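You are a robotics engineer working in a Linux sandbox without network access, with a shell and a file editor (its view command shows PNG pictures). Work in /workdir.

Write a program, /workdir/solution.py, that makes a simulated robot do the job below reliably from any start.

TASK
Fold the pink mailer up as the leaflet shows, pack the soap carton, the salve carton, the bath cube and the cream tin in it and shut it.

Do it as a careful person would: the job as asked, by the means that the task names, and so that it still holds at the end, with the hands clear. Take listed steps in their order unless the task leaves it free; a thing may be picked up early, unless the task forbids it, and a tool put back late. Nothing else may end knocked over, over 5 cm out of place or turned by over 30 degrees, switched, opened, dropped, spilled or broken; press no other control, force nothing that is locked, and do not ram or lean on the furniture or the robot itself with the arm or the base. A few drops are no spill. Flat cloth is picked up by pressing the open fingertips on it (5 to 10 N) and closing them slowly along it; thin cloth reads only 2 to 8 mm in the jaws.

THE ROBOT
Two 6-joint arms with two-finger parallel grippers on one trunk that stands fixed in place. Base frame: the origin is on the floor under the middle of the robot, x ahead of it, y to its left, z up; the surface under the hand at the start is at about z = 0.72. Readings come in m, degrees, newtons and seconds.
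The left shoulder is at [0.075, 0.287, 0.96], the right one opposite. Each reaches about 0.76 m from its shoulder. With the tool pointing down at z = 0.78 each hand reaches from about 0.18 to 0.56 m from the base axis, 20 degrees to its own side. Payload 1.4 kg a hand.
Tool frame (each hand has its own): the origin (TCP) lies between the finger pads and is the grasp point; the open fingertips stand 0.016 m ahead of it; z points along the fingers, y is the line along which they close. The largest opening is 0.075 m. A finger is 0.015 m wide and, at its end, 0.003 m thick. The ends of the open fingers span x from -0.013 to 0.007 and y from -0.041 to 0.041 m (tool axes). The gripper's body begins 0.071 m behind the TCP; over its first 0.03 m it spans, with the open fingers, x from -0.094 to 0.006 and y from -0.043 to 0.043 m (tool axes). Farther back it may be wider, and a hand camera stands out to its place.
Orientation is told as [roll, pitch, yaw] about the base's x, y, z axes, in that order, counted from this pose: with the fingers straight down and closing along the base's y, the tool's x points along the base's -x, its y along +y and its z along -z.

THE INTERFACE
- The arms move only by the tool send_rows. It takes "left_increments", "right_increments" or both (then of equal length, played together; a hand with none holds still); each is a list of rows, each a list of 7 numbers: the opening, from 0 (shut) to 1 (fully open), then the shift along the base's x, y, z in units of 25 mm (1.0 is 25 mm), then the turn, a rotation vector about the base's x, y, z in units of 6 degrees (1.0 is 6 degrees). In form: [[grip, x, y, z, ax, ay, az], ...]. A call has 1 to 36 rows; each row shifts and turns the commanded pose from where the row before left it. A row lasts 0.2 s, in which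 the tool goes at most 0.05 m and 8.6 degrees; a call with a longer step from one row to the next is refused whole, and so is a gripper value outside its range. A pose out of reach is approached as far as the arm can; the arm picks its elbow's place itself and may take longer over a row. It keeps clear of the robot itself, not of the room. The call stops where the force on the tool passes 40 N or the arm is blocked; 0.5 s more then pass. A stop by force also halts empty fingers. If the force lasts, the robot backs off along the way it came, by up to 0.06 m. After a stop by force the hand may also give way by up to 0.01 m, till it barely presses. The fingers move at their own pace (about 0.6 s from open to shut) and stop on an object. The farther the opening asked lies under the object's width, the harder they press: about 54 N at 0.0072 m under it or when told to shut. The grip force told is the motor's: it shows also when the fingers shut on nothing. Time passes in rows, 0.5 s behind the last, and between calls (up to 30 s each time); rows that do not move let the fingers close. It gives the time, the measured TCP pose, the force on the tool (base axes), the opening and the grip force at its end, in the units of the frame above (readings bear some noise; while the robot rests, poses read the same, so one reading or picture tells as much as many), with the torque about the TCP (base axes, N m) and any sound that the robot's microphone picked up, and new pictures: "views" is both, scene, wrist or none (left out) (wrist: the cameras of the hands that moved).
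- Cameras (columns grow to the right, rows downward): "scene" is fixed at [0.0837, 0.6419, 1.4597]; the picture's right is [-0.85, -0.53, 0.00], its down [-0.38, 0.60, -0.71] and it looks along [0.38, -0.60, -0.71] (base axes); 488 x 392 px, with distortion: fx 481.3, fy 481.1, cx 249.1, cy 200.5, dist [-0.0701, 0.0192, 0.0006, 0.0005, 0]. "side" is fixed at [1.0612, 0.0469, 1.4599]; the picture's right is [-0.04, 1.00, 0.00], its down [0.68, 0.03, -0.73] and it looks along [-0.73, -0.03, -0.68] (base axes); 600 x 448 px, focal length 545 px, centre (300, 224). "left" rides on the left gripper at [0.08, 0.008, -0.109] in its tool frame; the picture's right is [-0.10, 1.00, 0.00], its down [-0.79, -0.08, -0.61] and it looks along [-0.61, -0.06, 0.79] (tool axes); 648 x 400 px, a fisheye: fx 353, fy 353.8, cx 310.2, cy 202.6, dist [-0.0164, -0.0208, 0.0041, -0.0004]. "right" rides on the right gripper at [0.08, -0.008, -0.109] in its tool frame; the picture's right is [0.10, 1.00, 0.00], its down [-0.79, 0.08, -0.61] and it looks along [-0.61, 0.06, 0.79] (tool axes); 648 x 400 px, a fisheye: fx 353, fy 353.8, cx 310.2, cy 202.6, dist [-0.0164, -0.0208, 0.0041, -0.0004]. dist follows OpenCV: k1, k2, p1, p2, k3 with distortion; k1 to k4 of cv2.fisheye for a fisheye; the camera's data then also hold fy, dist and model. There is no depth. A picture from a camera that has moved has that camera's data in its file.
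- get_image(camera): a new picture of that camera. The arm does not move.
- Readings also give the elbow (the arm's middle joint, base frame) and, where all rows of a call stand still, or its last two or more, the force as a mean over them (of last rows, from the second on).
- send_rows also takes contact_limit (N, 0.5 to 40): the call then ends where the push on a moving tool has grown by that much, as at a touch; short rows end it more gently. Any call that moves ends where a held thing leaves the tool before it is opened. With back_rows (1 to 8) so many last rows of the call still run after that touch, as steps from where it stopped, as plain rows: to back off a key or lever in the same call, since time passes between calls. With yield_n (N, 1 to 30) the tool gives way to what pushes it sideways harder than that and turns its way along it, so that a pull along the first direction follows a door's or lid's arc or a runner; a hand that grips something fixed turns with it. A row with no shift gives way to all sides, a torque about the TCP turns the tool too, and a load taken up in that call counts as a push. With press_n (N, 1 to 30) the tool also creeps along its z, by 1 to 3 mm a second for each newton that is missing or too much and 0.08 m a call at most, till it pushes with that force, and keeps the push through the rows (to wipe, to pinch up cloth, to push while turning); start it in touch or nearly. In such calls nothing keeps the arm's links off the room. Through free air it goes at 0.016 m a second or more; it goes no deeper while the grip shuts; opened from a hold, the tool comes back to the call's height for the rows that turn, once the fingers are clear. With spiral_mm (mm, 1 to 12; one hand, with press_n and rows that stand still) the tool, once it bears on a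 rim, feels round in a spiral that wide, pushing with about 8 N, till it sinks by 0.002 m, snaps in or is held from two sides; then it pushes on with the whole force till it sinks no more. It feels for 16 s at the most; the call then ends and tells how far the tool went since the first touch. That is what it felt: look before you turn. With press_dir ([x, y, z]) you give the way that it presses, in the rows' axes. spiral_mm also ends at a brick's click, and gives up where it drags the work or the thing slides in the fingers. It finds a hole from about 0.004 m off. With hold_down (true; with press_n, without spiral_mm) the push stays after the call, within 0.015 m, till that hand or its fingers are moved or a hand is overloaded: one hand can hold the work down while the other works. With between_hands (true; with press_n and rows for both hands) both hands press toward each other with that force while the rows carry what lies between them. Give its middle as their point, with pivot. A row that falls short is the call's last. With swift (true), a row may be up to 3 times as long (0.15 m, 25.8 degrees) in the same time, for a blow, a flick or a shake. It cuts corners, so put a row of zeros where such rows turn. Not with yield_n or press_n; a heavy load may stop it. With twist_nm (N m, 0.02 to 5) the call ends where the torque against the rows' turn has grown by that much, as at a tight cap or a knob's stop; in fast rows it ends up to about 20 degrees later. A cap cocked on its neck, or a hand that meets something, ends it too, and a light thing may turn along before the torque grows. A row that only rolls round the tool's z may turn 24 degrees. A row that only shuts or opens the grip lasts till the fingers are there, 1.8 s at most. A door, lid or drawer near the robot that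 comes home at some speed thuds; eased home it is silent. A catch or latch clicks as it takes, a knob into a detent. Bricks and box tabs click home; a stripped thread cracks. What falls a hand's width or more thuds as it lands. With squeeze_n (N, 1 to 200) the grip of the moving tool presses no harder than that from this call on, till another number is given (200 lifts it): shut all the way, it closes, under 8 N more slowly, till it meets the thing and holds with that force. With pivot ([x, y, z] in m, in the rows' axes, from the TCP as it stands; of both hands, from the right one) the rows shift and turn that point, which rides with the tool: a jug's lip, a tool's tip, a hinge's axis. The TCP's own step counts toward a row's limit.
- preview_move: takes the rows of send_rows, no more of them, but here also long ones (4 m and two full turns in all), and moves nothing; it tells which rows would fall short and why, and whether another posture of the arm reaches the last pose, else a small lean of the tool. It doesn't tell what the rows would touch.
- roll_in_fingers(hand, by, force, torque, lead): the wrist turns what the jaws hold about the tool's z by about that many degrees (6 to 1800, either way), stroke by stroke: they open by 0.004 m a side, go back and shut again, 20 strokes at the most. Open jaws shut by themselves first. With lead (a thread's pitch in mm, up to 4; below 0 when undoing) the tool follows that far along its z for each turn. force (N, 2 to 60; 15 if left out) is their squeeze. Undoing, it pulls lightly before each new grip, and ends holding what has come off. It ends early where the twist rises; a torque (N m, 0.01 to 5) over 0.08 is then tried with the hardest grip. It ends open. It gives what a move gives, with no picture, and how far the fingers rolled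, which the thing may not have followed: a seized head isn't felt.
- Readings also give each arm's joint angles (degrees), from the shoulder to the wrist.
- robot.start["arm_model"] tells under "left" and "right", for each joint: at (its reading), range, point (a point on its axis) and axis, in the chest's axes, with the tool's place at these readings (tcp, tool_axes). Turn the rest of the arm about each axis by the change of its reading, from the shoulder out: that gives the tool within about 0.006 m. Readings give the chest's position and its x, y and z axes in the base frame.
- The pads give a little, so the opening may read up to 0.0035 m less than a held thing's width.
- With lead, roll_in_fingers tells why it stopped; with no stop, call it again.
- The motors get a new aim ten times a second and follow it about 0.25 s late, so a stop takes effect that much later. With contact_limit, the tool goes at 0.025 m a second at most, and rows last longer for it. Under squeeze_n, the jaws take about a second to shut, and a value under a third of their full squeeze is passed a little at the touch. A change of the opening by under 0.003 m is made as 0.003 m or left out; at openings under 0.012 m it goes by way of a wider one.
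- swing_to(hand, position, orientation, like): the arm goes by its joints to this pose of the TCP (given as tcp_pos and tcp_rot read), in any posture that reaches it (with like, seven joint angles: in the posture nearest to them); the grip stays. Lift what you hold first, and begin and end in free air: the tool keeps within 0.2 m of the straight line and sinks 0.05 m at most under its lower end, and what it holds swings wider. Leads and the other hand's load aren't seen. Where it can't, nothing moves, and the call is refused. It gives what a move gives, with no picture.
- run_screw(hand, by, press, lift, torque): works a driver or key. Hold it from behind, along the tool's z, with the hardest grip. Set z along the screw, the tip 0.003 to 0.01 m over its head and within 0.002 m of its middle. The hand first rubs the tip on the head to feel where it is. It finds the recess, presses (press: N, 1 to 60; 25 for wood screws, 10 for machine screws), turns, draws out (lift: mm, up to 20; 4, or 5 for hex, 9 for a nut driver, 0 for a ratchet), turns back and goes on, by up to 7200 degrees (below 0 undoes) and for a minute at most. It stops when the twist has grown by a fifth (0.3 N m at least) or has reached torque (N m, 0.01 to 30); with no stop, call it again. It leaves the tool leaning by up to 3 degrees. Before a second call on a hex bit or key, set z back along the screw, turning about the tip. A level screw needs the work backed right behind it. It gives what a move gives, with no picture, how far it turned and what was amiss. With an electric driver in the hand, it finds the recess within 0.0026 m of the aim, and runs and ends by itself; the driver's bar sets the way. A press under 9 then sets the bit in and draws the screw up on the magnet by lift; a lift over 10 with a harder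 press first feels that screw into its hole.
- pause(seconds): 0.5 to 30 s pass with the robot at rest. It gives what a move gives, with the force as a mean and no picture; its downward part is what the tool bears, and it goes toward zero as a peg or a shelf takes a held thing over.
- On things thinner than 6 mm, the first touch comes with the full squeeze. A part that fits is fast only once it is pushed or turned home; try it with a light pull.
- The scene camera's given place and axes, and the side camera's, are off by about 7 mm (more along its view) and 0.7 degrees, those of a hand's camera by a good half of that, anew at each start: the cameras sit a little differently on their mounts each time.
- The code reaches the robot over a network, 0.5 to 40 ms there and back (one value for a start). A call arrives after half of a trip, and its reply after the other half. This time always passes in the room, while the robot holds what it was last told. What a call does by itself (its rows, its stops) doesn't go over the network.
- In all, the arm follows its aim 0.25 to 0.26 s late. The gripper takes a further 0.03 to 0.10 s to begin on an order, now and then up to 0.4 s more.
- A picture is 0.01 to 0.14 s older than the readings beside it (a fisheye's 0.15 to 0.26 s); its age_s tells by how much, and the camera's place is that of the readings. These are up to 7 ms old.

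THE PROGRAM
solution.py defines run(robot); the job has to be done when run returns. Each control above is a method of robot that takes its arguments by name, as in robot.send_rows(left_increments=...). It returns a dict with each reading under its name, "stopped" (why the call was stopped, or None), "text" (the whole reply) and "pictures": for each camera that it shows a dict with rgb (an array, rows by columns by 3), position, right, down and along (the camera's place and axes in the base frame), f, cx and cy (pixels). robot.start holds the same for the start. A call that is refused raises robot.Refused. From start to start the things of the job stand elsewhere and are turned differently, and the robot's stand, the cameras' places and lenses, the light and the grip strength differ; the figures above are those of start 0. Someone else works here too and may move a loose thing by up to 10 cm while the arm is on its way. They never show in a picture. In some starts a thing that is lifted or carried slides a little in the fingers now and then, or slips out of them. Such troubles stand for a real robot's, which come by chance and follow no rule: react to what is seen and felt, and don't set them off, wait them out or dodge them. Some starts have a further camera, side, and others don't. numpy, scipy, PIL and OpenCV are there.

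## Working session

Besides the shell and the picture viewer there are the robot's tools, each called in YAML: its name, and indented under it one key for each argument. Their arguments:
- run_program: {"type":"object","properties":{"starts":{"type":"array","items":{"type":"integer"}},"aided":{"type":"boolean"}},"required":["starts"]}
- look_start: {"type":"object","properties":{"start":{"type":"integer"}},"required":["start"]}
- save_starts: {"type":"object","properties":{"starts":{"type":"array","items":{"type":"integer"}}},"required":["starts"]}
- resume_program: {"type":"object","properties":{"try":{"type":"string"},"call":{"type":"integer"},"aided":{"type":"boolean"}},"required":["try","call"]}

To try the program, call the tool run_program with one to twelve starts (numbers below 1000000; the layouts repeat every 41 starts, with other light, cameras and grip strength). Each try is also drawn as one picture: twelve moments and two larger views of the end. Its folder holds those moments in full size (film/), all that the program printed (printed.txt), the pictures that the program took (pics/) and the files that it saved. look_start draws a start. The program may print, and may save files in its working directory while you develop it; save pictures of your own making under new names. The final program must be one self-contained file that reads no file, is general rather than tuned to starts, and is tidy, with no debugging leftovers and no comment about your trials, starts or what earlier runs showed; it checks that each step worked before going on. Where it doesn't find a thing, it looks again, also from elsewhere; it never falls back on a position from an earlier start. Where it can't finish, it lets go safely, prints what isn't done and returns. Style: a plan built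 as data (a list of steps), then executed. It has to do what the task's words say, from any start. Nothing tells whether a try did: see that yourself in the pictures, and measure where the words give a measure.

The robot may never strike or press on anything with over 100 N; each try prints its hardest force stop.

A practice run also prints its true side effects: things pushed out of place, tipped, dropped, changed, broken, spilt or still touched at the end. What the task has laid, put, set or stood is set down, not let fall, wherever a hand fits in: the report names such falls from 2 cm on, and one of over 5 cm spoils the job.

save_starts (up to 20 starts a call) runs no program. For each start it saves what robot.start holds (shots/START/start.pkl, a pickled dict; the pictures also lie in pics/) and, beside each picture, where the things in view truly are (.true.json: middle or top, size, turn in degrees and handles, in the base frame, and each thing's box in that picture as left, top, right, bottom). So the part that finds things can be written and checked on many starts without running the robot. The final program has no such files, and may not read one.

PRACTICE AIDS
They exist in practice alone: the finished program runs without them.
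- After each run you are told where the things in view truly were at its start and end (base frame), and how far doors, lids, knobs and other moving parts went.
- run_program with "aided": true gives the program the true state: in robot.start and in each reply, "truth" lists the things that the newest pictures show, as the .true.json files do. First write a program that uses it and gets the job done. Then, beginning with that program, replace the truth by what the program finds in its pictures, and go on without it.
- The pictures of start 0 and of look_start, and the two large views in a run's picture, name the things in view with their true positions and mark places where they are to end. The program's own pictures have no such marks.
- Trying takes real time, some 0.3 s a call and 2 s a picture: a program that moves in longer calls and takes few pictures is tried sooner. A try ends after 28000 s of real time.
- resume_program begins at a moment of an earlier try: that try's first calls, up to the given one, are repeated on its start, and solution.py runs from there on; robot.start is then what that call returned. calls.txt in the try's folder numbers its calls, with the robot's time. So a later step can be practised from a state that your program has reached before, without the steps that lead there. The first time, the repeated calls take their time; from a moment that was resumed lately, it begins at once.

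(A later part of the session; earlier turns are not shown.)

```bash
cd /workdir/dev; cat things.py sight.py calib.py
```

```text
from geo import *

# ---------------------------------------------------------------- the things
# The mailer's frame: the origin is on the table under the middle of the bottom,
# x points to its right side, y to its back, z up.

CARD = 2.7


def mirrored(half):
    return half + [(-x, y) for x, y in reversed(half) if x]


def arc(x, y, radius, begin, end, count=5):
    return [(x + radius * math.cos(a), y + radius * math.sin(a)) for a in np.radians(np.linspace(begin, end, count))]


def die_cut():
    """Panels as name: (parent, point of the crease, its axis, outline in the flat blank)."""
    panels = {
        'bottom': (None, (0, 0), Z, mirrored([(98.3, -54), (98.3, 54)])),
        'front': ('bottom', (0, -54), -X, mirrored(arc(0, -112, 11, 90, 0) + [(95, -112), (95, -54)])),
        'back': ('bottom', (0, 54), X, mirrored([(95, 54), (95, 111.7)])),
        'lid': ('back', (0, 111.7), X, mirrored([(87, 111.7), (87, 216.2)])),
        'tuck': ('lid', (0, 216.2), X, mirrored([(82, 216.2)] + arc(64, 249.3, 18, 0, 90))),
    }
    ear = [(95, 57), (145, 57), (145, 96), (120, 110), (95, 110)]
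    wing = [(87, 115), (103, 119), (118, 131), (130, 147.5), (136, 161), (136, 192), (87, 211)]
    inner = [(163, 51), (219.7, 50), (219.7, 39), (222.3, 37), (222.3, 20), (219.7, 18)]
    inner += [(x, -y) for x, y in reversed(inner)]
    for side, s in (('right ', 1), ('left ', -1)):
        def own(points, sy=1):
            return [(s * x, sy * y) for x, y in points]
        panels.update({
            side + 'front ear': ('front', (s * 95, 0), -s * Y, own(ear, -1)),
            side + 'back ear': ('back', (s * 95, 0), -s * Y, own(ear)),
            side + 'outer': ('bottom', (s * 98.3, 0), -s * Y,
                             own([(98.3, -55.3), (156.3, -55.3), (156.3, 55.3), (98.3, 55.3)])),
            side + 'top': (side + 'outer', (s * 156.3, 0), -s * Y, own([(156.3, -51), (163, -51), (163, 51), (156.3, 51)])),
            side + 'inner': (side + 'top', (s * 163, 0), -s * Y, own(inner)),
            side + 'wing': ('lid', (s * 87, 0), -s * Y, own(wing)),
        })
    return panels


def round_about(outline, step):
    """Evenly spaced points along an outline, and its direction at each."""
    corners, points, along = np.array(outline, float), [], []
    for a, b in zip(corners, np.roll(corners, -1, 0)):
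        count = max(1, round(np.linalg.norm(b - a) / step))
        points += [a + (b - a) * index / count for index in range(count)]
        along += [(b - a) / count] * count
    return np.array(points), np.array(along)


def lifted(points, height):
    return np.c_[points, np.full(len(points), height)]


class Form:
    """Hinged slabs of one thickness, with points on their rims, round their faces and all over them."""

    def __init__(self, parts, thickness):
        self.parts, self.thickness = parts, thickness
        rims, self.faces, clouds = [], [], []
        for index, (_, _, _, outline) in enumerate(parts.values()):
            ring, along = round_about(outline, 5.0)
            for height in (0, thickness):
                rims.append(np.c_[lifted(ring + along / 2, height), lifted(unit(along), 0),
                                  lifted(np.full(len(ring), thickness - 2 * height), index)])
            layers = np.linspace(0, thickness, 3 + int(thickness / 2))
            self.faces += [(index, lifted(round_about(outline, 12.0)[0], height)) for height in layers]
            rims += [np.array([[*corner, height, *Z, 0, index]]) for corner in outline for height in layers[2:-2:2]]
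            contour = np.array(outline, np.float32)
            inner = [(x, y) for x in np.arange(ring[:, 0].min() + 3, ring[:, 0].max(), 7.0)
                     for y in np.arange(ring[:, 1].min() + 3, ring[:, 1].max(), 7.0)
                     if cv2.pointPolygonTest(contour, (x, y), False) > 0]
            clouds.append(lifted(lifted(np.r_[inner, ring], thickness - CARD / 2), index))
        rims, clouds = np.concatenate(rims), np.concatenate(clouds)
        self.rim, self.along, self.across, self.rim_part = rims[:, :3], rims[:, 3:6], rims[:, 6], rims[:, 7].astype(int)
        self.cloud, self.cloud_part = clouds[:, :3], clouds[:, 3].astype(int)
        self.loops = np.concatenate([loop for _, loop in self.faces])
        self.loop_part = np.concatenate([[index] * len(loop) for index, loop in self.faces])
        self.loop_ends = np.cumsum([len(loop) for _, loop in self.faces])[:-1]
        self.creases = list(parts)[1:]
        self.carries = np.array([[crease in self.line(name) for crease in self.creases] for name in parts], bool)

    def line(self, name):
        """A part and all that it hangs on."""
        return [name] + self.line(self.parts[name][0]) if name else []

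    def poses(self, angles):
        """The motion of each part out of the flat form."""
        poses = {}
        for name, (parent, point, axis, _) in self.parts.items():
            poses[name] = poses[parent] @ about((*point, CARD / 2), axis * angles.get(name, 0)) if parent else np.eye(4)
        return poses


BLANK = Form(die_cut(), CARD)


def solid(length, width, height):
    """A block, or with no width a round tin."""
    outline = mirrored([(length / 2, -width / 2), (length / 2, width / 2)]) if width else arc(0, 0, length / 2, 15, 360, 24)
    return Form({'body': (None, (0, 0), Z, outline)}, height)


def on_table(x, y, yaw, z=0.0):
    return frame(turn(Z * yaw), (x, y, z))


def yaw_of(pose):
    return math.degrees(math.atan2(pose[1, 0], pose[0, 0]))


class Thing:
    """Where a thing is thought to be, and how far its creases are bent."""

    def __init__(self, name, form, pose, angles=None):
        self.name, self.form, self.pose = name, form, pose
        self.angles = dict.fromkeys(form.creases, 0.0) | (angles or {})

    def changed(self, pose=None, angles=None):
        return Thing(self.name, self.form, self.pose if pose is None else pose, self.angles | (angles or {}))

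    def part_poses(self):
        return self.pose @ np.array(list(self.form.poses(self.angles).values()))

    def place(self, points, parts):
        poses = self.part_poses[parts]
        return np.einsum('nij,nj->ni', poses[:, :3, :3], points) + poses[:, :3, 3]

    def points(self):
        return self.place(self.form.cloud, self.form.cloud_part)
from things import *

# ---------------------------------------------------------------- seeing
# Colours are told by red = log(R / G), blue = log(B / G) and the brightest channel.

COLOURS = {
    'mailer': (lambda r, b, light: (r > 0.11) & (b > -0.1 - 0.15 * r) & (b < 0.1) & (light > np.where(r > 0.33, 48, 75)), (1, -1, 0)),
    'mat': (lambda r, b, light: (r < -0.04) & (b < -0.06) & (b > -0.31) & (light > 30), None),
    'soap carton': (lambda r, b, light: (r < 0.03) & (r > -0.3) & (b < -0.33) & (light > 50), (0.6, 0.6, -1)),
    'salve carton': (lambda r, b, light: (r > 0.03) & (b < -0.3 - 0.7 * r) & (light > 80), (1, 0, -0.8)),
    'bath cube': (lambda r, b, light: (r > 0.05) & (b > 0.11) & (light > 70), (0.3, -1, 0.8)),
    'cream tin': (lambda r, b, light: (r < 0.02) & (b > 0.05) & (light > 70), (0, -0.4, 1)),
}
GOODS = tuple(COLOURS)[2:]


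class View:
    """A picture, its camera's pose in the world and how well that is known (mm, degrees)."""

    def __init__(self, picture, pose, doubt, balls=(), hand=None):
        self.picture, self.pose, self.doubt, self.hand = picture, pose, doubt, hand
        self.grain = 1.25 * max(pose[2, 3], 150) / picture['f']
        self.rgb = picture['rgb'].astype(np.float32)
        soft = cv2.GaussianBlur(self.rgb, (0, 0), 0.8)
        logs, light = np.log(soft + 6), soft.max(-1)
        self.masks = {name: test(logs[..., 0] - logs[..., 1], logs[..., 2] - logs[..., 1], light)
                      for name, (test, _) in COLOURS.items()}
        robot = (light < 85).astype(np.uint8)
        for *centre, radius in balls:
            far = np.linalg.norm(centre - pose[:3, 3])
            if (centre - pose[:3, 3]) @ pose[:3, 2] > 0.4 * far:
                cv2.circle(robot, self.pixels(centre).astype(int).tolist(), int(picture['f'] * (radius + 14) / far), 1, -1)
        self.robot, self.glare, self.known = robot > 0, soft.min(-1) > 200, {}

    def corrected(self, by):
        view = copy.copy(self)
        view.pose = shifted(self.pose, by)
        return view

    def pixels(self, points):
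        return project(self.picture, self.pose, points)

    def evidence(self, name):
        """1 where a thing shows, -1 where it does not, 0 where something may hide it."""
        if name not in self.known:
            hidden = self.robot & ~self.masks['mat']
            hidden |= self.glare if name in GOODS else np.any([self.masks[other] for other in GOODS], 0)
            self.known[name] = np.where(self.masks[name], 1, np.where(hidden, 0, -1)).astype(np.float32)
        return self.known[name]

    def draw(self, thing):
        mask = np.zeros(self.rgb.shape[:2], np.uint8)
        form = thing.form
        corners = np.round(16 * self.pixels(thing.place(form.loops, form.loop_part))).astype(np.int32)
        for loop in np.split(corners, form.loop_ends):
            cv2.fillPoly(mask, [loop], 255, shift=4)
        return mask

    def agreement(self, thing):
        """The areas (square mm) in the thing's outline that show it, and that show something else."""
        inside = self.evidence(thing.name)[self.draw(thing) > 0]
        return self.grain ** 2 * np.array([np.count_nonzero(inside > 0), np.count_nonzero(inside < 0)])

    def match_edges(self, thing, reach):
        """The rim points on the thing's outline, its normals there, and the pixels where the picture has that edge."""
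        form = thing.form
        rim = thing.place(form.rim, form.rim_part)
        spots = self.pixels(rim)
        along = unit(self.pixels(thing.place(form.rim + form.along, form.rim_part)) - spots)
        normals = np.c_[along[:, 1], -along[:, 0]]
        ahead, behind, far_ahead, far_behind = sample(
            self.draw(thing), spots + np.array([1.5, -1.5, 4, -4])[:, None, None] * normals, 128)
        normals[ahead > behind] *= -1
        twins = self.pixels(thing.place(form.rim + np.outer(form.across, Z), form.rim_part))
        keep = np.flatnonzero((np.minimum(ahead, behind) < 60) & (np.maximum(ahead, behind) > 200)
                              & (np.minimum(far_ahead, far_behind) < 30) & (((twins - spots) * normals).sum(1) <= 0))
        if not len(keep):
            return keep, rim[keep], normals[keep], spots[keep]
        steps = np.arange(-reach - 3, reach + 3.1, 0.5)
        line = spots[keep, None] + steps[:, None] * normals[keep, None]
        signal = sample(self.rgb @ np.array(COLOURS[thing.name][1], np.float32), line)
        shows = sample(self.evidence(thing.name), line)
        drop = np.where((shows[:, :-12] > 0.5) & (shows[:, 12:] < -0.5), signal[:, 4:-8] - signal[:, 8:-4], 0)
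        steps, rows = steps[6:-6], np.arange(len(keep))
        best = (np.minimum(drop, 0.2 * drop + 24) / (1 + (steps / reach) ** 2)).argmax(1)
        window = np.clip(best[:, None] + np.arange(-3, 4), 0, len(steps) - 1)
        weights = np.maximum(drop[rows[:, None], window] - 0.5 * drop[rows, best][:, None], 0) + 1e-9
        found = spots[keep] + ((weights * steps[window]).sum(1) / weights.sum(1))[:, None] * normals[keep]
        strong = drop[rows, best] > 10
        return keep[strong], rim[keep[strong]], normals[keep[strong]], found[strong]

    def equations(self, thing, reach):
        """How far the outline is off at each edge point, and how that changes with the thing and with the camera."""
        reach = max(3, round(reach / self.grain))
        index, points, normals, found = self.match_edges(thing, reach)
        spots, form = self.pixels(points), thing.form
        slope = np.stack([((self.pixels(points + 0.1 * axis) - spots) * normals).sum(1) / 0.1 for axis in (X, Y, Z)], 1)

        def turning(centre):
            return np.radians(np.cross(points - centre, slope))

        columns = [slope[:, 0], slope[:, 1], turning(thing.pose[:3, 3])[:, 2]]
        for number, crease in enumerate(form.creases):
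            (_, point, axis, _), pose = form.parts[crease], thing.part_poses[number + 1]
            columns.append(turning(carry(pose, (*point, CARD / 2))) @ pose[:3, :3] @ axis
                           * form.carries[form.rim_part[index], number])
        misses = ((found - spots) * normals).sum(1)
        weights = 0.7 / np.sqrt(1 + (5 * misses / reach) ** 2) / max(1.0, reach / 8)
        return (weights[:, None] * np.stack(columns, 1), -weights[:, None] * np.c_[slope, turning(self.pose[:3, 3])],
                weights * misses)


def shifted(pose, six):
    """A pose moved along and turned about the world's axes, round its own origin."""
    return frame(turn(six[3:]) @ pose[:3, :3], pose[:3, 3] + six[:3])


def fit(thing, views, doubt, reaches):
    """Fits a thing's outline to the pictures, within the doubts on its x, y, yaw and creases and on the cameras.

    Gives the thing, each camera's correction, and the inverse covariance of all that.
    """
    count = len(doubt)
    prior = 1 / np.concatenate([doubt] + [np.repeat(view.doubt, 3) for view in views]) ** 2
    change, now = np.zeros(len(prior)), thing
    for reach in reaches:
        normal, pull = np.diag(prior), -prior * change
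        for number, view in enumerate(views):
            own = np.r_[:count, count + 6 * number:count + 6 * number + 6]
            by_thing, by_camera, misses = view.corrected(change[own[count:]]).equations(now, reach)
            slopes = np.c_[by_thing, by_camera]
            normal[np.ix_(own, own)] += slopes.T @ slopes
            pull[own] += slopes.T @ misses
        change += np.linalg.solve(normal, pull)
        now = thing.changed(shifted(thing.pose, np.r_[change[:2], 0, 0, 0, change[2]]),
                            {name: thing.angles[name] + by for name, by in zip(thing.form.creases, change[3:count])})
    return now, change[count:].reshape(-1, 6), normal


def agreement(thing, views):
    return sum(view.agreement(thing) for view in views)


def merit(thing, views):
    return agreement(thing, views) @ [1, -1] / len(views)


CELL = 5.0
GROUND = np.stack(np.meshgrid(np.arange(100, 900, CELL), np.arange(-650, 650, CELL), indexing='ij'), -1)


def from_above(views, image, height):
    """Each view's image laid out on the level plane at that height."""
    plane = np.dstack([GROUND, np.full(GROUND.shape[:2], height)])
    return np.array([sample(image(view), view.pixels(plane)) for view in views])


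def search(thing, views, yaws, allowed=1.0):
    """The thing at the place on the table where the pictures show most of it."""
    local = carry(inverse(thing.pose), thing.points)
    base = thing.pose[2, 3]
    levels = np.round(local[:, 2] / 20) * 20
    layers = {level: from_above(views, lambda view: view.evidence(thing.name), base + level).sum(0)
              for level in np.unique(levels)}
    if thing.name in GOODS:
        layers = {level: layer - 0.7 * cv2.blur(layer, (19, 19)) for level, layer in layers.items()}
    half, best = int(np.hypot(*local[:, :2].T).max() / CELL) + 1, []
    for yaw in yaws:
        cells = np.round(carry(on_table(0, 0, yaw), local)[:, :2] / CELL).astype(int) + half
        score = 0
        for level, layer in layers.items():
            kernel = np.zeros((2 * half + 1, 2 * half + 1), np.float32)
            np.add.at(kernel, tuple(cells[levels == level].T), 1)
            score = score + cv2.filter2D(layer, -1, kernel, borderType=cv2.BORDER_CONSTANT)
        score = np.where(allowed, score, -1e9)
        best.append((score.max(), yaw, *GROUND[np.unravel_index(score.argmax(), score.shape)]))
    _, yaw, x, y = max(best)
    return thing.changed(on_table(x, y, yaw, base))


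def near(point, radius):
    return np.linalg.norm(GROUND - point[:2], axis=-1) < radius


def try_angles(thing, views, creases):
    """The thing with these creases bent as suits the pictures best; in doubt they stay."""
    for crease in creases:
        options = [thing] + [thing.changed(angles={crease: angle}) for angle in range(-10, 131, 10)]
        thing = max(options, key=lambda option: merit(option, views) - 60 * (option is not options[0])
                    - abs(option.angles[crease] - options[0].angles[crease]))
    return thing


def follow(expected, views, loose=()):
    """Fits the mailer near where it is expected, or anywhere if it is not there. Gives it and the cameras' corrections."""
    doubt = [12, 12, 5] + [25 if crease in loose else 3 for crease in BLANK.creases]

    def settle(guess, rounds):
        guess = fit(guess, views, np.minimum(doubt, 12), (20, 14, 10))[0]
        for _ in range(rounds):
            guess = try_angles(guess, views, loose)
        guess = guess.changed(angles={name: angle for name, angle in expected.angles.items() if name not in loose})
        return fit(guess, views, doubt, (14, 10, 7, 5, 4, 3, 3))[:2]

    found = settle(expected, 1)
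    right, wrong = agreement(found[0], views)
    if wrong > 0.06 * right:
        yaws = yaw_of(expected.pose) + np.arange(-60, 61, 5)
        guesses = search(expected, views, yaws, near(expected.pose[:3, 3], 150)), try_angles(expected, views, loose)
        best = max((settle(guess, 2) for guess in guesses), key=lambda result: merit(result[0], views))
        if merit(best[0], views) > merit(found[0], views) + 0.02 * right / len(views):
            return best
    return found


SIZES = {'soap carton': (62, 42, 20), 'salve carton': (68, 22, 20), 'bath cube': (36, 36, 22), 'cream tin': (44, 0, 19)}
FORMS = {name: solid(*size) for name, size in SIZES.items()}


def find_item(item, views, allowed):
    """The item where the pictures show it within that part of the table, or None."""
    round_ = not SIZES[item.name][1]
    item = search(item, views, [0] if round_ else range(0, 180, 10), allowed)
    item, corrections, _ = fit(item, views, [10, 10, 0.01 if round_ else 15], (10, 7, 5, 4, 3, 3))
    areas = np.array([view.corrected(by).agreement(item) for view, by in zip(views, corrections)])
    shown = (areas[:, 0] > 250) & (areas[:, 0] > areas[:, 1])
    missed = (areas[:, 1] > 500) & (areas[:, 1] > 4 * areas[:, 0])
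    return item if shown.sum() > missed.sum() else None


def map_table(views, blank):
    """The mat's near edge, where the free room behind the blank ends, and the mat's right and left edge."""
    mat = from_above(views, lambda view: view.masks['mat'].astype(np.float32), 0).sum(0) > 0.5
    free = mat.astype(np.uint8)
    for x, y in np.round((blank.points[:, :2] - GROUND[0, 0]) / CELL).astype(int):
        cv2.circle(free, (int(y), int(x)), 3, 1, -1)
    labels = cv2.connectedComponents(cv2.morphologyEx(free, cv2.MORPH_OPEN, np.ones((5, 5))))[1]
    row, column = np.round((blank.pose[:2, 3] - GROUND[0, 0]) / CELL).astype(int)
    free = labels == labels[row, column]
    xs, ys, mat = GROUND[:, 0, 0], GROUND[0, :, 1], mat & free
    begins = np.percentile(xs[mat.argmax(0)][mat.any(0)], 30)
    right, left = ys[mat.sum(0) > 20][[0, -1]]
    free = cv2.morphologyEx(free.astype(np.uint8), cv2.MORPH_CLOSE, np.ones((15, 15)))
    free[-1] = 0
    ends = xs[row + free[row:].argmin(0)][np.abs(ys - blank.pose[1, 3]) < 160]
    return begins, np.percentile(ends, 25), right, left
from sight import *
from body import *
from scipy.optimize import least_squares

# ---------------------------------------------------------------- calibration

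ERROR_DOUBTS = np.repeat([3.0, 3.0, 3.0, 0.5, 6.0, 1.5], 3)
POSTURE_DOUBTS = np.repeat([0.9, 0.25], 3)
WIDE, NARROW = (40, 30, 20, 12, 8, 5, 4, 3), (12, 8, 5, 4, 3)


def locate_camera(view, blank):
    """The camera's pose as the flat blank tells it, and the covariance of that; None if the blank does not fit."""
    _, (correction,), normal = fit(blank, [view], np.full(3 + len(BLANK.creases), 1e-3), WIDE)
    found = view.corrected(correction)
    right, wrong = found.agreement(blank)
    if right < 15000 or wrong > 0.05 * right or len(found.match_edges(blank, 3)[0]) < 70:
        return None
    return found.pose, np.linalg.inv(normal[-6:, -6:])


def calibrate(hands, sightings):
    """Sets the hands' errors from (hand or None, joints or given pose, located pose, covariance) of each picture.

    Gives the motion that brings the blank and the located cameras to their true places, and the typical miss.
    """
    weights = [np.linalg.cholesky(np.linalg.inv(covariance + np.diag(POSTURE_DOUBTS ** 2 * (1 if hand else 25)))).T
               for hand, _, _, covariance in sightings]

    def misses(numbers):
        for hand, errors in zip(hands, numbers[3:].reshape(2, -1)):
            hand.set_errors(errors)
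        motion, found = on_table(*numbers[:3]), []
        for (hand, reading, located, _), weight in zip(sightings, weights):
            told, seen = hand.pose_at(reading) @ hand.camera if hand else reading, motion @ located
            found.append(weight @ np.r_[(told - seen)[:3, 3], turn_of(told[:3, :3] @ seen[:3, :3].T)])
        found = np.array(found)
        return np.r_[(found / (1 + (found ** 2).sum(1, keepdims=True) / 30) ** 0.25).ravel(),
                     numbers[3:] / np.tile(ERROR_DOUBTS, 2)]

    numbers = least_squares(misses, np.r_[0, 0, 0, hands[0].errors, hands[1].errors], max_nfev=12, x_scale=1.0).x
    return on_table(*numbers[:3]), np.median(np.abs(misses(numbers)[:6 * len(sightings)]))
```

```bash
cd /workdir/dev; cat job.py
```

```text
from calib import *

# ---------------------------------------------------------------- the job's state, and looking at it


def tilted(yaw=0, out=0, back=0):
    """A hand that points down with its camera toward -y, turned by yaw, its top then leant toward +x and +y."""
    return turn([-back, out, 0]) @ turn(Z * (90 + yaw)) @ DOWN


def at(point, rotation, tip=(0, 0, 0)):
    """The hand's pose that brings one of its own points to a point."""
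    return frame(rotation, np.asarray(point, float) - rotation @ np.asarray(tip, float))


def moved(pose, x=0, y=0, z=0):
    return frame(origin=(x, y, z)) @ pose


def drawn_back(pose, by):
    return pose @ frame(origin=-by * Z)


def load(*force):
    """A waypoint that only changes the push."""
    return None, None, force


def jaws(opening):
    """A waypoint that only changes the opening."""
    return None, opening


LID_ROOM = block((-150, 150), (-170, 200), (0, 215), step=25)


class Job:
    """The robot, and what it knows of the things on the table."""

    rehearsing = False

    def __init__(self, robot):
        self.robot, self.body = robot, Body(robot)
        self.fixed = {name: inverse(TABLE) @ camera_pose(picture)
                      for name, picture in robot.start['pictures'].items() if name not in HANDS}
        self.calibrated = False
        self.mailer, self.items, self.packed = None, {}, set()
        self.near, self.far, self.right, self.left = 100.0, 900.0, -650.0, 650.0
        self.keep_free = np.zeros((0, 2))
        self.watching = {}

    def require(self, condition, complaint):
        if not condition:
            raise Trouble(complaint)

    def move(self, paths, **options):
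        for hand in paths:
            self.watching.pop(hand.name, None)
        return self.body.move(paths, **options)

    def pause(self, seconds):
        self.body.take(self.robot.pause(seconds=seconds))

    def obstacles(self, but=None):
        wall = block((self.far, self.far), (self.right, self.left), (0, 300), step=20)
        things = [self.mailer, *(item for name, item in self.items.items() if name != but)]
        return np.concatenate([wall + np.outer(wall[:, 2], X) / 5, *(thing.points for thing in things)])

    def travel(self, hand, pose, opening, speed=40.0, wait=0, but=None, held=None):
        way = self.body.find_way(hand, pose, held or opening, self.obstacles(but))
        self.move({hand: [(step, opening, np.zeros(6)) for step in way]}, speed=speed, wait=wait)

    def view(self, camera, picture=None):
        picture = picture or self.robot.get_image(camera=camera)['pictures'][camera]
        hand = self.body.hands.get(camera)
        balls = np.concatenate([arm.shape(arm.pose, arm.width) for arm in self.body.hands.values() if arm is not hand])
        balls = balls[(balls[:, 3] > 0) | (np.arange(len(balls)) % 5 == 0)]
        if hand:
            doubt = np.array([1.2, 0.3]) * (1 + np.linalg.norm(hand.force[:3]) / 4) if self.calibrated else (30, 5)
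            return View(picture, hand.pose @ hand.camera, doubt, balls, hand)
        return View(picture, self.fixed[camera], (0.7, 0.1) if self.calibrated else (7, 0.7), balls)

    def views(self, hands):
        return [self.view(camera) for camera in (*(hand.name for hand in hands), *self.fixed)]

    def watch_pose(self, hand):
        """A pose beside the mailer, clear of its lid's swing, from which the hand's camera sees much of it."""
        picture, centre = self.robot.start['pictures'][hand.name], self.mailer.pose[:3, 3]
        options = []
        for heading, far, height, lean in itertools.product((55, 70, 85, 100), (200, 240), (130, 170), (15, 25, 35)):
            swing = turn(Z * hand.side * heading)
            pose = frame(swing @ turn(-Y * lean) @ DOWN, centre + swing @ [-far, 0, height])
            if hand.margin(pose) > 8:
                column, row = project(picture, pose @ hand.camera, self.mailer.points[::10]).T
                seen = np.mean((row > 0) & (row < 200) & (column > 0) & (column < 648))
                options.append((seen - far / 2000 + self.body.draw.normal(0, 0.01), pose))
        things = cKDTree(np.r_[self.obstacles(), carry(self.mailer.pose, LID_ROOM)])
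        for _, pose in sorted(options, key=lambda option: -option[0]):
            if self.body.room(hand, pose, 0, things) > 22:
                return pose
        raise Trouble(f'there is no place for the {hand.name} hand to watch from')

    def stand_back(self, *hands):
        """Brings the hands to where they watch the mailer."""
        for hand in hands:
            then = self.watching.get(hand.name)
            if then is None or offset(then, self.mailer.pose, 200) > 20:
                self.travel(hand, self.watch_pose(hand), 0, wait=1)
                self.watching[hand.name] = self.mailer.pose

    def look(self, hands, loose=()):
        """Finds the mailer anew, with these creases taken as unknown. Gives how far it was off, and the views."""
        views, before = self.views(hands), self.mailer
        found = follow(before, views, loose)[0]
        right, wrong = agreement(found, views)
        creeping = [crease for crease in ('front', 'back', 'lid') if before.angles[crease] > 8]
        self.mailer = before.changed(found.pose, {crease: found.angles[crease] for crease in (*loose, *creeping)})
        self.require(right > 4 * wrong + 2000, 'the mailer is not seen well')
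        return offset(found.pose, before.pose), views

    def survey(self, loose=()):
        hands = list(self.body.hands.values())
        self.stand_back(*hands)
        return self.look(hands, loose)[1]

    def on_mat(self, margin=0):
        x, y = GROUND[..., 0], GROUND[..., 1]
        return (x > self.near + margin) & (x < self.far - margin) & (y > self.right + margin) & (y < self.left - margin)

    def find_items(self, views, names):
        """Looks for these items all over the table; gives the names of those that do not show."""
        found = {name: find_item(Thing(name, FORMS[name], np.eye(4)), views, self.on_mat(-30)) for name in names}
        self.items.update({name: item for name, item in found.items() if item})
        return [name for name, item in found.items() if not item]

    def seek_items(self, names):
        """Looks for these items from above either side of the table till all are found."""
        missing = self.find_items(self.views([]), names)
        for aside, ahead in ((300, 330), (420, 400), (220, 400), (380, 280)):
            for hand in self.body.hands.values() if missing else ():
                with contextlib.suppress(Trouble):
                    self.travel(hand, frame(turn(-Y * 20) @ DOWN, (ahead, -hand.side * aside, 150)), OPEN, wait=1)
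                    missing = self.find_items([self.view(hand.name)], missing)
        self.require(not missing, f'the {" and the ".join(missing)} cannot be found')

    def calibration_poses(self, hand):
        """Poses of many kinds from which the hand's camera sees a good part of the flat blank."""
        picture, centre = self.robot.start['pictures'][hand.name], self.mailer.pose[:3, 3]
        things, draw = cKDTree(self.obstacles()), self.body.draw
        for _ in range(4000):
            rotation = turn([hand.side * draw.uniform(-15, 55), draw.uniform(-35, 15), 0]) @ turn(
                Z * hand.side * draw.uniform(-70, 110)) @ DOWN
            pose = frame(rotation, centre + draw.uniform([-120, -50, 65], [100, 200, 170]) * [1, -hand.side, 1])
            if hand.margin(pose) > 8 and pose[0, 3] < centre[0] + 100:
                column, row = project(picture, pose @ hand.camera, carry(self.mailer.pose, BLANK.rim)).T
                seen = (row > 0) & (row < 240) & (column > 0) & (column < 648)
                if seen.mean() > 0.5 and np.ptp(BLANK.rim[seen, 0]) > 300 and self.body.room(hand, pose, OPEN, things) > 55:
                    yield pose

    def get_bearings(self):
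        """Finds the blank, works out the errors of arms and cameras from pictures of it, and maps the table."""
        hands, stiff = list(self.body.hands.values()), np.r_[30, 30, 10, np.full(len(BLANK.creases), 0.01)]
        self.calibrated = False
        views = self.views(hands)
        self.mailer = fit(search(Thing('mailer', BLANK, np.eye(4)), views, range(-180, 180, 5)), views, stiff, WIDE)[0]
        self.far = self.mailer.pose[0, 3] + 290
        shots = []

        def note(view, camera):
            located = locate_camera(view, self.mailer)
            if located:
                shots.append((camera, view, view.hand.joints if view.hand else view.pose, *located))

        for view, camera in zip(views, (*HANDS, *self.fixed)):
            note(view, camera)
        for hand, other in (hands, hands[::-1]):
            self.stand_back(other)
            for pose in itertools.islice(self.calibration_poses(hand), 22):
                if sum(shot[0] == hand.name for shot in shots) < 11:
                    with contextlib.suppress(Trouble):
                        self.travel(hand, pose, OPEN, wait=1)
                        note(self.view(hand.name), hand.name)
        self.stand_back(*hands)
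        for camera in (*HANDS, *self.fixed):
            note(self.view(camera), camera)
        self.require(all(sum(shot[0] == name for shot in shots) > 5 for name in HANDS), 'the blank is not seen well')
        motion, miss = calibrate(hands, [(view.hand, *rest) for _, view, *rest in shots])
        for hand in hands:
            hand.goal = hand.pose_at(hand.wanted)
        self.mailer = self.mailer.changed(motion @ self.mailer.pose)
        self.require(miss < 1.2, 'the pictures of the blank do not agree')
        located = {}
        for camera, view, _, pose, _ in shots:
            view.pose, view.doubt = motion @ pose, (1.2, 0.3)
            located[camera] = view.pose
        self.fixed = {camera: located[camera] for camera in self.fixed if camera in located}
        self.calibrated = True
        views = [shot[1] for shot in shots]
        self.near, self.far, self.right, self.left = map_table(views, self.mailer)
        missing = self.find_items(views, GOODS)
        if missing:
            self.seek_items(missing)

    def let_go(self, first='right'):
        """One hand after the other takes its push off, opens and draws back from whatever it touches."""
        for hand in sorted(self.body.hands.values(), key=lambda hand: hand.name != first):
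            if hand.name not in self.watching:
                opening = min(OPEN, hand.width + (0 if hand.width < 1.2 else 30 if hand.width < 20 else 10))
                for point in ((hand.pose, None, np.zeros(6)), jaws(opening)):
                    with contextlib.suppress(Trouble):
                        self.move({hand: [point]}, wait=2, squeeze_n=200)
                for pose in (moved(drawn_back(hand.goal, 75), z=10), moved(hand.goal, z=75), drawn_back(hand.goal, 35)):
                    with contextlib.suppress(Trouble):
                        self.move({hand: [pose]}, speed=10, wait=1)
                        break


class Side:
    """One hand at its side of the mailer. Poses are given as for the right side and are mirrored for the left."""

    def __init__(self, job, name):
        self.job, self.name, self.hand = job, name, job.body.hands[name]
        self.mirror, self.mirror_tool = np.diag([self.hand.side, 1, 1, 1]), np.diag([1, self.hand.side, 1, 1])

    @property
    def other(self):
        return Side(self.job, HANDS[self.name == 'left'])

    @property
    def axes(self):
        return (self.job.mailer.pose @ self.mirror)[:3, :3]

    @property
    def here(self):
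        return self.mirror @ inverse(self.job.mailer.pose) @ self.hand.goal @ self.mirror_tool

    @property
    def actual(self):
        return self.mirror @ inverse(self.job.mailer.pose) @ self.hand.pose @ self.mirror_tool

    def world(self, pose):
        return self.job.mailer.pose @ self.mirror @ pose @ self.mirror_tool

    def crease(self, name):
        return name if name in BLANK.creases else f'{self.name} {name}'

    def angle(self, name):
        return self.job.mailer.angles[self.crease(name)]

    def expect(self, angles):
        self.job.mailer = self.job.mailer.changed(angles={self.crease(name): angle for name, angle in angles.items()})

    def go(self, *waypoints, **options):
        """Moves through waypoints: poses, or (pose, opening, push) with None for what stays."""
        path = []
        for point in waypoints:
            pose, opening, force = ((point if isinstance(point, tuple) else (point,)) + (None, None))[:3]
            if force is not None:
                force = (np.r_[force, np.zeros(6)][:6].reshape(2, 3) @ self.axes.T * [[1], [self.hand.side]]).ravel()
            path.append((None if pose is None else self.world(pose), opening, force))
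        return self.job.move({self.hand: path}, **options)

    def approach(self, pose, opening, confirm=False):
        """Travels to a pose by a clear way. With confirm it then makes sure that the mailer is still in its place."""
        self.job.travel(self.hand, self.world(pose), opening, wait=int(confirm))
        if confirm:
            before = self.job.mailer
            self.job.require(self.job.look([self.hand])[0] < 12, 'the mailer has moved')
            self.job.mailer = self.job.mailer.changed(blend(before.pose, self.job.mailer.pose, 0.5))

    def track(self, poses, most=9.0, within=5.0):
        """Goes from pose to pose and pushes as much harder as it takes to get there."""
        force = self.axes.T @ self.hand.force[:3]
        for pose in poses:
            for _ in range(3):
                self.go((pose, None, force), speed=7)
                force = force + 0.9 * self.axes.T @ self.hand.lacking()
                force *= min(1, most / (np.linalg.norm(force) + 1e-9))
                if np.linalg.norm((self.hand.pose - self.hand.goal)[:3, 3]) < within:
                    break


def thinned(points):
    return 10.0 * np.unique(np.round(points / 10), axis=0)


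class Rehearsal(Job):
    """A stand-in for the job that only notes, in the mailer's frame, the poses that actions take and the room they need."""

    rehearsing = True

    def __init__(self, job):
        self.__dict__.update(job.__dict__)
        self.body = copy.copy(job.body)
        self.body.hands = {name: copy.copy(hand) for name, hand in job.body.hands.items()}
        self.poses, self.room = [], np.zeros((0, 3))

    def move(self, paths, **options):
        room = [self.room, carry(inverse(self.mailer.pose), self.mailer.points)]
        for hand, path in paths.items():
            for pose, opening, _ in path:
                hand.width = hand.opening = hand.opening if opening is None else opening
                if pose is not None:
                    hand.goal, local = pose, inverse(self.mailer.pose) @ pose
                    self.poses.append((hand, local, hand.opening))
                    balls = hand_shape(2 * round(hand.opening / 2), hand.side)
                    room += [carry(local, balls[:, :3]) + np.outer(balls[:, 3], way) for way in (X, -X, Y, -Y, -Z)]
        self.room = thinned(np.concatenate(room))
        return {}

    def travel(self, hand, pose, opening, **options):
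        self.move({hand: [(pose, opening, None)]})

    def look(self, hands, loose=()):
        return 0, []

    def skip(self, *_):
        pass

    require = stand_back = survey = pause = skip

    def slack(self, stance, floor=0.0):
        """What is to spare, roughly in degrees, with the mailer at that pose; the count ends once it is under floor."""
        room = carry(stance, self.room)
        least = min((stance[0, 3] - self.near + 20) / 3, (self.far - (room[:, 0] - room[:, 2] / 5).max()) / 3)
        for index, (hand, local, opening) in enumerate(self.poses):
            pose = stance @ local
            least = min(least, hand.margin(pose), (pose[0, 3] - self.near + 42) / 3 if pose[2, 3] < 12 else 99)
            if least >= floor and pose[0, 3] < 420:
                least = min(least, trunk_gap(hand.shape(pose, opening)) / 1.5)
            if least < floor:
                self.poses.insert(0, self.poses.pop(index))
                break
        return least

    def footprint(self, stance):
        return carry(stance, self.room[self.room[:, 2] < 40])[:, :2]
```

```bash
cd /workdir/dev; cat folds.py
```

```text
from job import *

# ---------------------------------------------------------------- folding the tray


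def finger(opening):
    """The end of one finger, in the hand's frame; with a negative opening, of the other."""
    return 0, opening / 2, 0


def push(force, rotation, tip):
    """Force and torque about the hand's middle for a push with one of its points."""
    return np.r_[force, np.cross(rotation @ np.asarray(tip, float), force) / 1000]


def panel(name, angles):
    return BLANK.poses(angles)[name]


def hold_down(side, x, y, rotation, force):
    side.approach(at((x, y, 28), rotation), 0)
    side.go(at((x, y, 3), rotation), load(0, 0, -force), speed=8)


def lift_off(side, x=0, z=30):
    side.go(load(), moved(side.here, x=x, z=z))


def prise_up(side, edge, y, span, roll):
    """Lifts a flat flap: one finger pins the card behind its crease while the other grips its edge and rolls it up."""
    anchor, level = (edge - span, y, CARD), math.degrees(CARD / span)

    def stand(lean, pin, toe):
        rotation = tilted(0, lean)
        return (at(anchor, rotation, finger(span)), None,
                push(-pin * Z, rotation, finger(span)) + push(-toe * Z, rotation, finger(-span)))

    start = stand(level, 0, 0)[0]
    side.approach(moved(start, z=30), min(OPEN, span + 13), confirm=True)
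    side.go(moved(start, z=8), start, stand(level, 4, 4), speed=6, wait=1)
    side.go(jaws(span), wait=3)
    side.go(stand(level, 22, 5), wait=1)
    side.go(jaws(span - 8), wait=4, squeeze_n=10)
    side.go(stand(level, 22, 2.5), stand(level, 22, 0),
            *(stand(-angle, 22, -min(2, angle / 2.5)) for angle in (0, 2, 5, *np.linspace(9, roll, 4))), wait=2)
    top, _, pin = stand(-roll, 17.6, 0)
    side.go((None, min(OPEN, span + 14), pin), (moved(top, x=4), None, ()),
            at(np.add(anchor, (4, 0, 45)), tilted(), finger(span)), squeeze_n=200)


# For each wall: the hand's slant on the ear, how far along it and at what angle it is taken, where and how the other
# hand holds the blank meanwhile, and the crank's way as (wall's angle, ear's angle, upward push).
CRANKS = {
    'back': (28, 32, 66, (60, 0, tilted(0, 25, 0), 10),
             ((15, 55, 1), (30, 48, 1), (60, 28, 0), (90, 0, -1), (110, -15, -3), (125, -24, -4), (140, -30, -5))),
    'front': (43, 24, 60, (55, -15, tilted(90, 25, -10), 8),
              ((30, 42, 0), (60, 30, 0), (75, 15, 0), (90, -8, -1), (105, -25, -3), (120, -30, -4), (142, -36, -5))),
}


def raise_wall(side, wall):
    """Takes the wall by its ear and cranks it well past upright, so that it stands when it springs back."""
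    slant, along, taken, holder, way = CRANKS[wall]
    s, ear, rest, fork = (1 if wall == 'back' else -1), wall + ' ear', side.angle(wall), 36

    def on_ear(bend, fold, slant=slant, along=along, height=41, opening=0, lag=0):
        rotation = turn(-Y * lag) @ turn(Z * s * slant) @ tilted(0, 90)
        return panel('right ' + ear, {wall: bend, 'right ' + ear: fold}) @ at(
            (95 + along, s * (54 + height), 0 if opening else CARD / 2), rotation, finger(-opening))

    def under(x, y, z):
        return panel(wall, {wall: rest}) @ at((x, s * y, z), turn(Z * s * 10) @ tilted(0, 52), finger(-fork))

    if side.angle(ear) < 10 and rest < 8:
        prise_up(side, 145, s * 76, 64, 29)
        side.expect({ear: 15})
    side.approach(under(160, 88, 14), fork, confirm=True)
    hold_down(side.other, *holder)
    side.go(under(150, 87, 5.5), under(135, 85, 5.5), speed=6)
    side.go(*(on_ear(rest, fold, slant * share, 38, 36, fork, lag) for fold, lag, share in
              ((30, 15, 0.45), (45, 10, 0.7), (taken, 4, 1))), on_ear(rest, taken, opening=fork), speed=6)
    side.go(*((on_ear(rest, taken, opening=fork * share), fork * share) for share in (0.75, 0.5, 0.25, 0)), wait=3)
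    side.expect({ear: taken})
    side.job.require(side.hand.width > 1.2, f'the {ear} is not in the fingers')
    lift_off(side.other, x=10, z=20)
    side.job.stand_back(side.other.hand)
    way = [(on_ear(bend, fold), None, (0, 0, force)) for bend, fold, force in way if bend > rest + 10]
    side.go(*way, speed=6)
    side.job.pause(6)
    side.go(*way[-2:-4:-1], (way[-4][0], None, ()), speed=8)
    side.go(jaws(24), jaws(24), drawn_back(side.here, 50), speed=10)
    side.expect({wall: 70, ear: -3})


# The way of the shut fingers behind each ear: its angle; how far along it, up it and off it they are; their lean.
SWEEPS = {
    'back': ((0, 66, 28, 20, 0, 55, -5), (0, 35, 28, 20, 0, 55, -5), (25, 33, 26, 13, 0, 50, -20),
             (50, 35, 22, 6, 0, 45, -27), (90, 41, 17, 4, 0, 32, -38), (125, 42, 16, 5, 0, 25, -42),
             (160, 42, 16, 5, 0, 10, -45)),
    'front': ((0, 66, 26, 22, -45, 32, -20), (0, 34, 26, 22, -45, 32, -20), (45, 38, 22, 6, -30, 36, -25),
              (90, 42, 16, 4, -10, 38, -20), (125, 42, 16, 6, 0, 35, -15), (160, 42, 16, 7, 0, 28, -6)),
}


def fold_ears(side):
    """Sweeps both ears of one side far in, so that they spring back to a right angle."""
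    hold_down(side.other, 140, 0, tilted(60, 20, -10), 14)
    for wall, sweep in SWEEPS.items():
        s, ear, way = (1 if wall == 'back' else -1), wall + ' ear', []
        if wall == 'front' or side.angle(ear) < 40:
            for fold, along, height, off, *lean in sweep:
                pose = panel('right ' + ear, {wall: side.angle(wall), 'right ' + ear: fold})
                way.append((at(carry(pose, (95 + along, s * (54 + height), -off)), tilted(*lean)), 0,
                            pose[:3, 2] * 0.8 * (fold > 30)))
            side.approach(way[0][0], 0, confirm=wall == 'back')
            side.go(*way[1:], speed=8, wait=1)
            side.go((way[-2][0], 0, ()), way[-3][0], moved(way[-3][0], x=25), moved(way[-3][0], x=50, z=25), speed=12)
            side.expect({ear: 82})
    lift_off(side.other)


def start_side_wall(side):
    prise_up(side, 222.3, -26, 58.5, 35)
    side.expect({'top': 2, 'inner': 14})


def on_inner(outer, top, inner, along, y=0, off=0):
    """The inner wall's pose for these angles, and a point on its outer face."""
    pose = panel('right inner', {'right outer': outer, 'right top': top, 'right inner': inner})
    return pose, carry(pose, (163 + along, y, -off))


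def clasp(side, confirm=False):
    """Takes hold of a finished side wall."""
    rotation = tilted(0, 0, -28)
    side.approach(at((95, -32, 80), rotation), 30, confirm)
    side.go(at((95, -12, 40), rotation), (at((95, -12, 39), rotation), 0), wait=3, speed=10, squeeze_n=20)
    side.go(load(0, 0, -12))


def unclasp(side):
    side.go(load(), (moved(side.here, z=1), 30), moved(side.here, y=-22, z=43), squeeze_n=200, speed=12)


def stand_up_side(side):
    """Gets a finger under the side's end and swings the side upright; it springs back about half way."""
    fork = 36

    def under(point, out, back):
        return at(point, tilted(0, out, back), finger(-fork))

    def behind(outer, bend, out, back, along=44, off=0):
        return under(on_inner(outer, bend, bend, along, 0, off)[1], out, back)

    side.approach(under((235, 0, 14), 50, -8), fork, confirm=True)
    if side.other.angle('outer') < 80:
        hold_down(side.other, 55, 0, tilted(20, 15, -24), 14)
    side.go(under((225, 0, 5), 50, -8), under((212, 0, 5), 50, -8), speed=6)
    side.go(behind(6, 10, 50, -8), behind(25, 11, 50, -10), behind(50, 10, 45, -15), behind(75, 10, 40, -20),
            behind(90, 14, 35, -25), speed=8)
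    side.go(behind(70, 10, 35, -25), behind(40, 9, 45, -15), behind(40, 9, 45, -15, 75, 10), speed=10)
    side.expect({'outer': 42, 'top': 1, 'inner': 16})


def clamped(outer, top, force=0, along=4):
    """The waypoint with the fingers on both faces of the inner wall, their ends that far from the top crease."""
    pose = panel('right top', {'right outer': outer, 'right top': top})
    grip = at((156.3 + along, -34, CARD / 2), turn(Y * 90) @ tilted(0, 0, -30))
    return pose @ grip, None, turn(-Y * outer) @ Z * force


def crease_top(side):
    """Clamps the inner crease flat and bends the stiffer top crease alone, past a right angle."""
    rest, bend = side.angle('outer'), side.angle('top') + side.angle('inner') / 2
    side.approach(clamped(rest, bend, along=76)[0], 50)
    side.go(clamped(rest, bend, along=14), speed=10)
    side.go(clamped(rest, bend), speed=4, wait=1)
    side.go(jaws(0), wait=5, squeeze_n=200)
    side.job.require(1.2 < side.hand.width < 4.5, 'the side is not in the fingers')
    side.go(clamped(40, 45, -2.5), clamped(18, 85, -4), clamped(4, 111, -4.5), speed=6)
    side.job.pause(4)
    side.go(clamped(20, 88, -1), clamped(48, 58, 1.5), speed=6)
    side.go((clamped(38, 60)[0], 30, ()), clamped(30, 62, along=76), speed=8)
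    side.expect({'outer': 24, 'top': 55, 'inner': 12})


FLANK, SLOPE = (-22, 0, -18), tilted(-90, 44, 0)


def bear_on_ears(side):
    """Holds the mailer down with the flanks of the open fingers on this side's ears."""
    side.approach(at((99, 0, 78), SLOPE, FLANK), 74, confirm=True)
    side.go(at((99, 0, 60), SLOPE, FLANK), (None, None, push(-13 * Z, SLOPE, FLANK)), speed=6, wait=1)


def gather(side):
    """Presses the ears down between the fingers, which draws the front and the back wall upright."""
    side.go((at((98, -1, 56), SLOPE, FLANK), 48), (at((97, -3, 49), SLOPE, FLANK), 22), speed=1.2, wait=1)
    side.expect({'front': 89, 'back': 90})


PALM = (6, 0, -80)


def raked(out):
    """A hand that leans far along a side wall, and by that much out over it."""
    return turn(Y * out) @ tilted(0, 0, -47)


def astride(x, z, out=0):
    """The hand's pose across a side wall."""
    return at((x, 26, z), raked(out))


def on_wall(outer, top, inner, along, out, force, off=0):
    """The waypoint with one fingertip on the inner wall and the other behind the outer wall, at these angles."""
    point, across = on_inner(outer, top, inner, along, 26, off)[1], turn(Y * out) @ X
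    face = panel('right outer', {'right outer': outer})
    opening = min(44, (point - face[:3, 3]) @ face[:3, 2] / max(0.1, -across @ face[:3, 2]))
    return at(point, raked(out), finger(opening)), opening, force


def push_up_side(side):
    """Pushes the outer wall upright from behind; it springs back about half way."""
    def behind(outer, off=3, along=47):
        return at(carry(panel('right outer', {'right outer': outer}), (98.3 + along, -10, -off)),
                  tilted(0, 60 - outer / 3, -20))

    rest = max(15, side.angle('outer'))
    side.approach(behind(rest, 7, 85), 0)
    side.go(behind(rest, 6), *((behind(outer), 0, turn(-Y * outer) @ Z * 2) for outer in (rest + 15, 70, 94)), speed=6, wait=3)
    side.go((behind(70), 0, ()), behind(40, 6), behind(40, 6, 85), speed=10)
    side.expect({'outer': 50})


def lean_in(side):
    """Brings the side nearly upright, so that it has passed the lid's wing."""
    rest, top, inner = map(side.angle, ('outer', 'top', 'inner'))
    side.approach(*on_wall(rest, top, inner, 18, 42, (), off=16)[:2])
    side.go(on_wall(rest + 2, top + 2, inner, 18, 42, ()), on_wall(76, top + 12, inner + 4, 22, 40, (-1.5, 0, -1)), speed=5)


def roll_in(side):
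    """Leads the inner wall over the ears and down into the tray, and squeezes it to the outer one."""
    side.go(on_wall(89, 82, 25, 24, 30, (-1, 0, -3)), on_wall(89, 90, 42, 30, 12, (-1.5, 0, -2.5)), speed=4)
    side.expect({'outer': 50, 'top': 60, 'inner': 45})
    side.go((astride(83, 27, 2), 36, (-1.5, 0, -2)), (astride(84, 16, -4), 34), speed=4, wait=1)
    side.go((astride(90, 16, -4), 22, (-1.5, 0, -1)), (astride(95, 16, 5), 0, (-1, 0, 0)), wait=4, speed=2, squeeze_n=200)
    for _ in range(3):
        if side.hand.width > 11.5:
            side.go(*(astride(95, 16, out) for out in (10, -4, 10, 3)), wait=1, speed=3)
    side.job.require(6 < side.hand.width < 11.5, 'the side wall does not close')


def press_tabs(side, clicks):
    """Bears on the fold with the palm while one fingertip keeps the inner wall's tabs over their slots, till they click."""
    def bearing(z, down, outward, opening=13):
        rotation, tip = raked(-3), finger(opening)
        force = push((-1.7 - outward / 5, 0, -down), rotation, PALM) + push(outward * X, rotation, tip)
        return at((face, 26, z), rotation, tip), opening, force

    for down, outward in ((22, 7), (25, 9), (27, 7), (27, 11)):
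        if side.job.body.clicks < clicks + 2:
            face = side.actual[0, 3] - 4.5
            side.go(bearing(16, 0, outward), wait=3, speed=4)
            side.go(bearing(12, 6, outward), bearing(11, down, outward), speed=2, wait=3)
            if side.job.body.clicks < clicks + 2:
                side.go(bearing(16, 0, 4), (astride(face + 4.5, 16), 0, ()), speed=4, wait=3)
    side.job.require(side.job.body.clicks > clicks, 'the tabs do not click')
    side.expect({'outer': 90, 'top': 90, 'inner': 90})
    side.go(bearing(11, 22, 2, 16), wait=2)
    side.go(bearing(11, 2, 1, 16), (astride(face + 4.5, 16), 26, ()), speed=3)
    side.go(moved(astride(face + 4.5, 80), y=-25), speed=10)


def fold_side(side):
    """Makes one double side wall, while the other hand keeps the tray square and in its place."""
    job, other, second = side.job, side.other, side.other.angle('outer') > 80
    if side.angle('outer') < 20 and side.angle('top') + side.angle('inner') < 8:
        start_side_wall(side)
    if second:
        clasp(other, confirm=True)
    if side.angle('top') < 30:
        stand_up_side(side)
        job.look([side.hand], [side.crease('outer')])
        job.require(side.angle('outer') > 22, 'the side has not come up')
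        crease_top(side)
        push_up_side(side)
        if not second:
            lift_off(other, z=70)
    clicks = job.body.clicks
    if not second:
        bear_on_ears(other)
    lean_in(side)
    if not second:
        gather(other)
    roll_in(side)
    press_tabs(side, clicks)
    if second:
        unclasp(other)
    else:
        lift_off(other, x=10, z=35)


# ---------------------------------------------------------------- shutting the lid
# With the back wall upright, the lid's frame is the mailer's, turned about the lid's crease.


def lid_at(angle):
    return about((0, 54, 59.05), X * angle)


def on_wing(x, y, z=108, lid=0, out=72):
    return lid_at(lid) @ at((x, y, z), tilted(90, out, 0))


def hold_lid(side):
    """Pinches the lid across its flat wing."""
    lid = side.angle('lid')
    side.approach(on_wing(155, 54, 112, lid, 68), 34, confirm=True)
    side.go(on_wing(66, 54, 94, lid, 68), speed=10)
    side.go((on_wing(65, 54, 94, lid, 68), 0), wait=4, squeeze_n=40)
    side.job.require(side.hand.width > 1.2, 'the lid is not in the fingers')


def fold_wing(side):
    """Sweeps the wing round with one finger and pinches it flat on the lid; the hand keeps holding both."""
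    lid, opening = side.angle('lid'), 42
    swing = [(38, 18)] + [(39 * math.cos(a) + 4 * math.sin(a), 4 * math.cos(a) - 39 * math.sin(a))
                          for a in np.radians([15, 35, 60, 85, 105, 122])]
    way = [lid_at(lid) @ at((87 + x, 54 + y, 112), tilted(90, 72, 0), finger(opening)) for x, y in swing]
    side.approach(moved(way[0], x=22), opening)
    side.go(way[0])
    side.track(way[1:])
    side.go((on_wing(66, 51, lid=lid), 0, ()), speed=3, wait=4, squeeze_n=40)
    side.expect({'wing': 172})
    side.job.require(side.hand.width > 3.5, 'the wing is not folded')


def release_wing(side, lid):
    side.go((on_wing(72, 44, lid=lid), 28, ()), (on_wing(88, 42, lid=lid), 36), on_wing(130, 42, lid=lid),
            speed=5, squeeze_n=200)
    side.expect({'wing': 100})


def wedge(lid, tuck, back, along, x):
    """Pose and opening with the front finger on the tuck and the rear one on the lid."""
    front, rear = math.radians(180 - tuck - lid + back), math.radians(lid - back)
    opening = along * math.cos(front) * (math.tan(rear) + math.tan(front)) + 3
    point = carry(panel('tuck', {'back': 90, 'lid': lid, 'tuck': tuck}), (x, 216.2 + along, 0))
    return at(point, tilted(90, 0, -back), finger(opening)), opening


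def on_lid(lid, back, off, opening=72):
    """Pose and opening with the rear finger on the lid, that far from its end."""
    return at(carry(lid_at(lid), (30, 55.35, 163.5 - off)), tilted(90, 0, -back), finger(-opening)), opening


def fold_tuck(side, lid):
    """Sweeps the tuck down onto the wings and keeps it there between the fingers."""
    swing = [(40, 15)] + [(r * math.cos(a) + 3 * math.sin(a), 3 * math.cos(a) - r * math.sin(a))
                          for r, a in zip((41, 41, 41, 39, 35), np.radians([15, 35, 60, 85, 105]))]
    way = [lid_at(lid) @ at((35, 54 + y, 163.5 + z), tilted(90, 0, 3 - z / 8), finger(44)) for z, y in swing]
    side.approach(moved(way[0], z=22), 44)
    side.go(way[0])
    side.track(way[1:])
    side.go((*wedge(lid, 118, 10, 28, 35), (0, 0, -5)), speed=4, wait=1)
    side.expect({'tuck': 116})


def shut_lid(side):
    """Folds the wings and the tuck, leads the tuck in behind the front wall and presses the lid down."""
    job, other, rest = side.job, side.other, side.angle('lid')
    hold_lid(other)
    fold_wing(side)
    grip = other.here
    other.go((grip, 34, ()), drawn_back(grip, 25), moved(drawn_back(grip, 25), x=70, z=15), speed=10, wait=1, squeeze_n=200)
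    job.look([other.hand])
    fold_wing(other)
    release_wing(side, rest)
    other.go(on_wing(66, 51, lid=max(17, rest)), speed=5, wait=1)
    side.expect({'lid': max(15, rest)})
    job.look([side.hand], ['lid'])
    fold_tuck(side, side.angle('lid'))
    release_wing(other, side.angle('lid'))
    other.go(moved(other.here, x=50, z=20))
    side.go((*wedge(max(28, rest), 120, 16, 28, 35), (0, -1, -5)), speed=6)
    side.expect({'lid': max(28, rest)})
    rotation = tilted(0, 54, 5)
    other.approach(at((45, 78, 42), rotation), 0)
    other.go(at((14, 70, 32), rotation), at((12, 62, 32), rotation), speed=6)
    for lid, back, force in ((45, 25, (0, 1.5, -4.5)), (58, 30, (0, 3, -3.5)), (64, 33, (0, 3.5, -3)), (70, 36, (0, 3.5, -3))):
        side.go((*wedge(lid, 122, back, 30, 30), force), speed=5)
    for pose, force in ((on_lid(72, 25, 26, 50), 3), (on_lid(76, 15, 24), 4), (on_lid(84, 12, 24), 5), (on_lid(90, 10, 24), 12)):
        side.go((*pose, (0, 0, -force)), speed=4, wait=1)
    job.pause(8)
    side.go(load(), on_lid(60, 10, 24)[0], speed=4)
    other.go(at((20, 72, 34), rotation), at((45, 78, 42), rotation), speed=8)
    side.expect({'lid': 90, 'tuck': 88})
```

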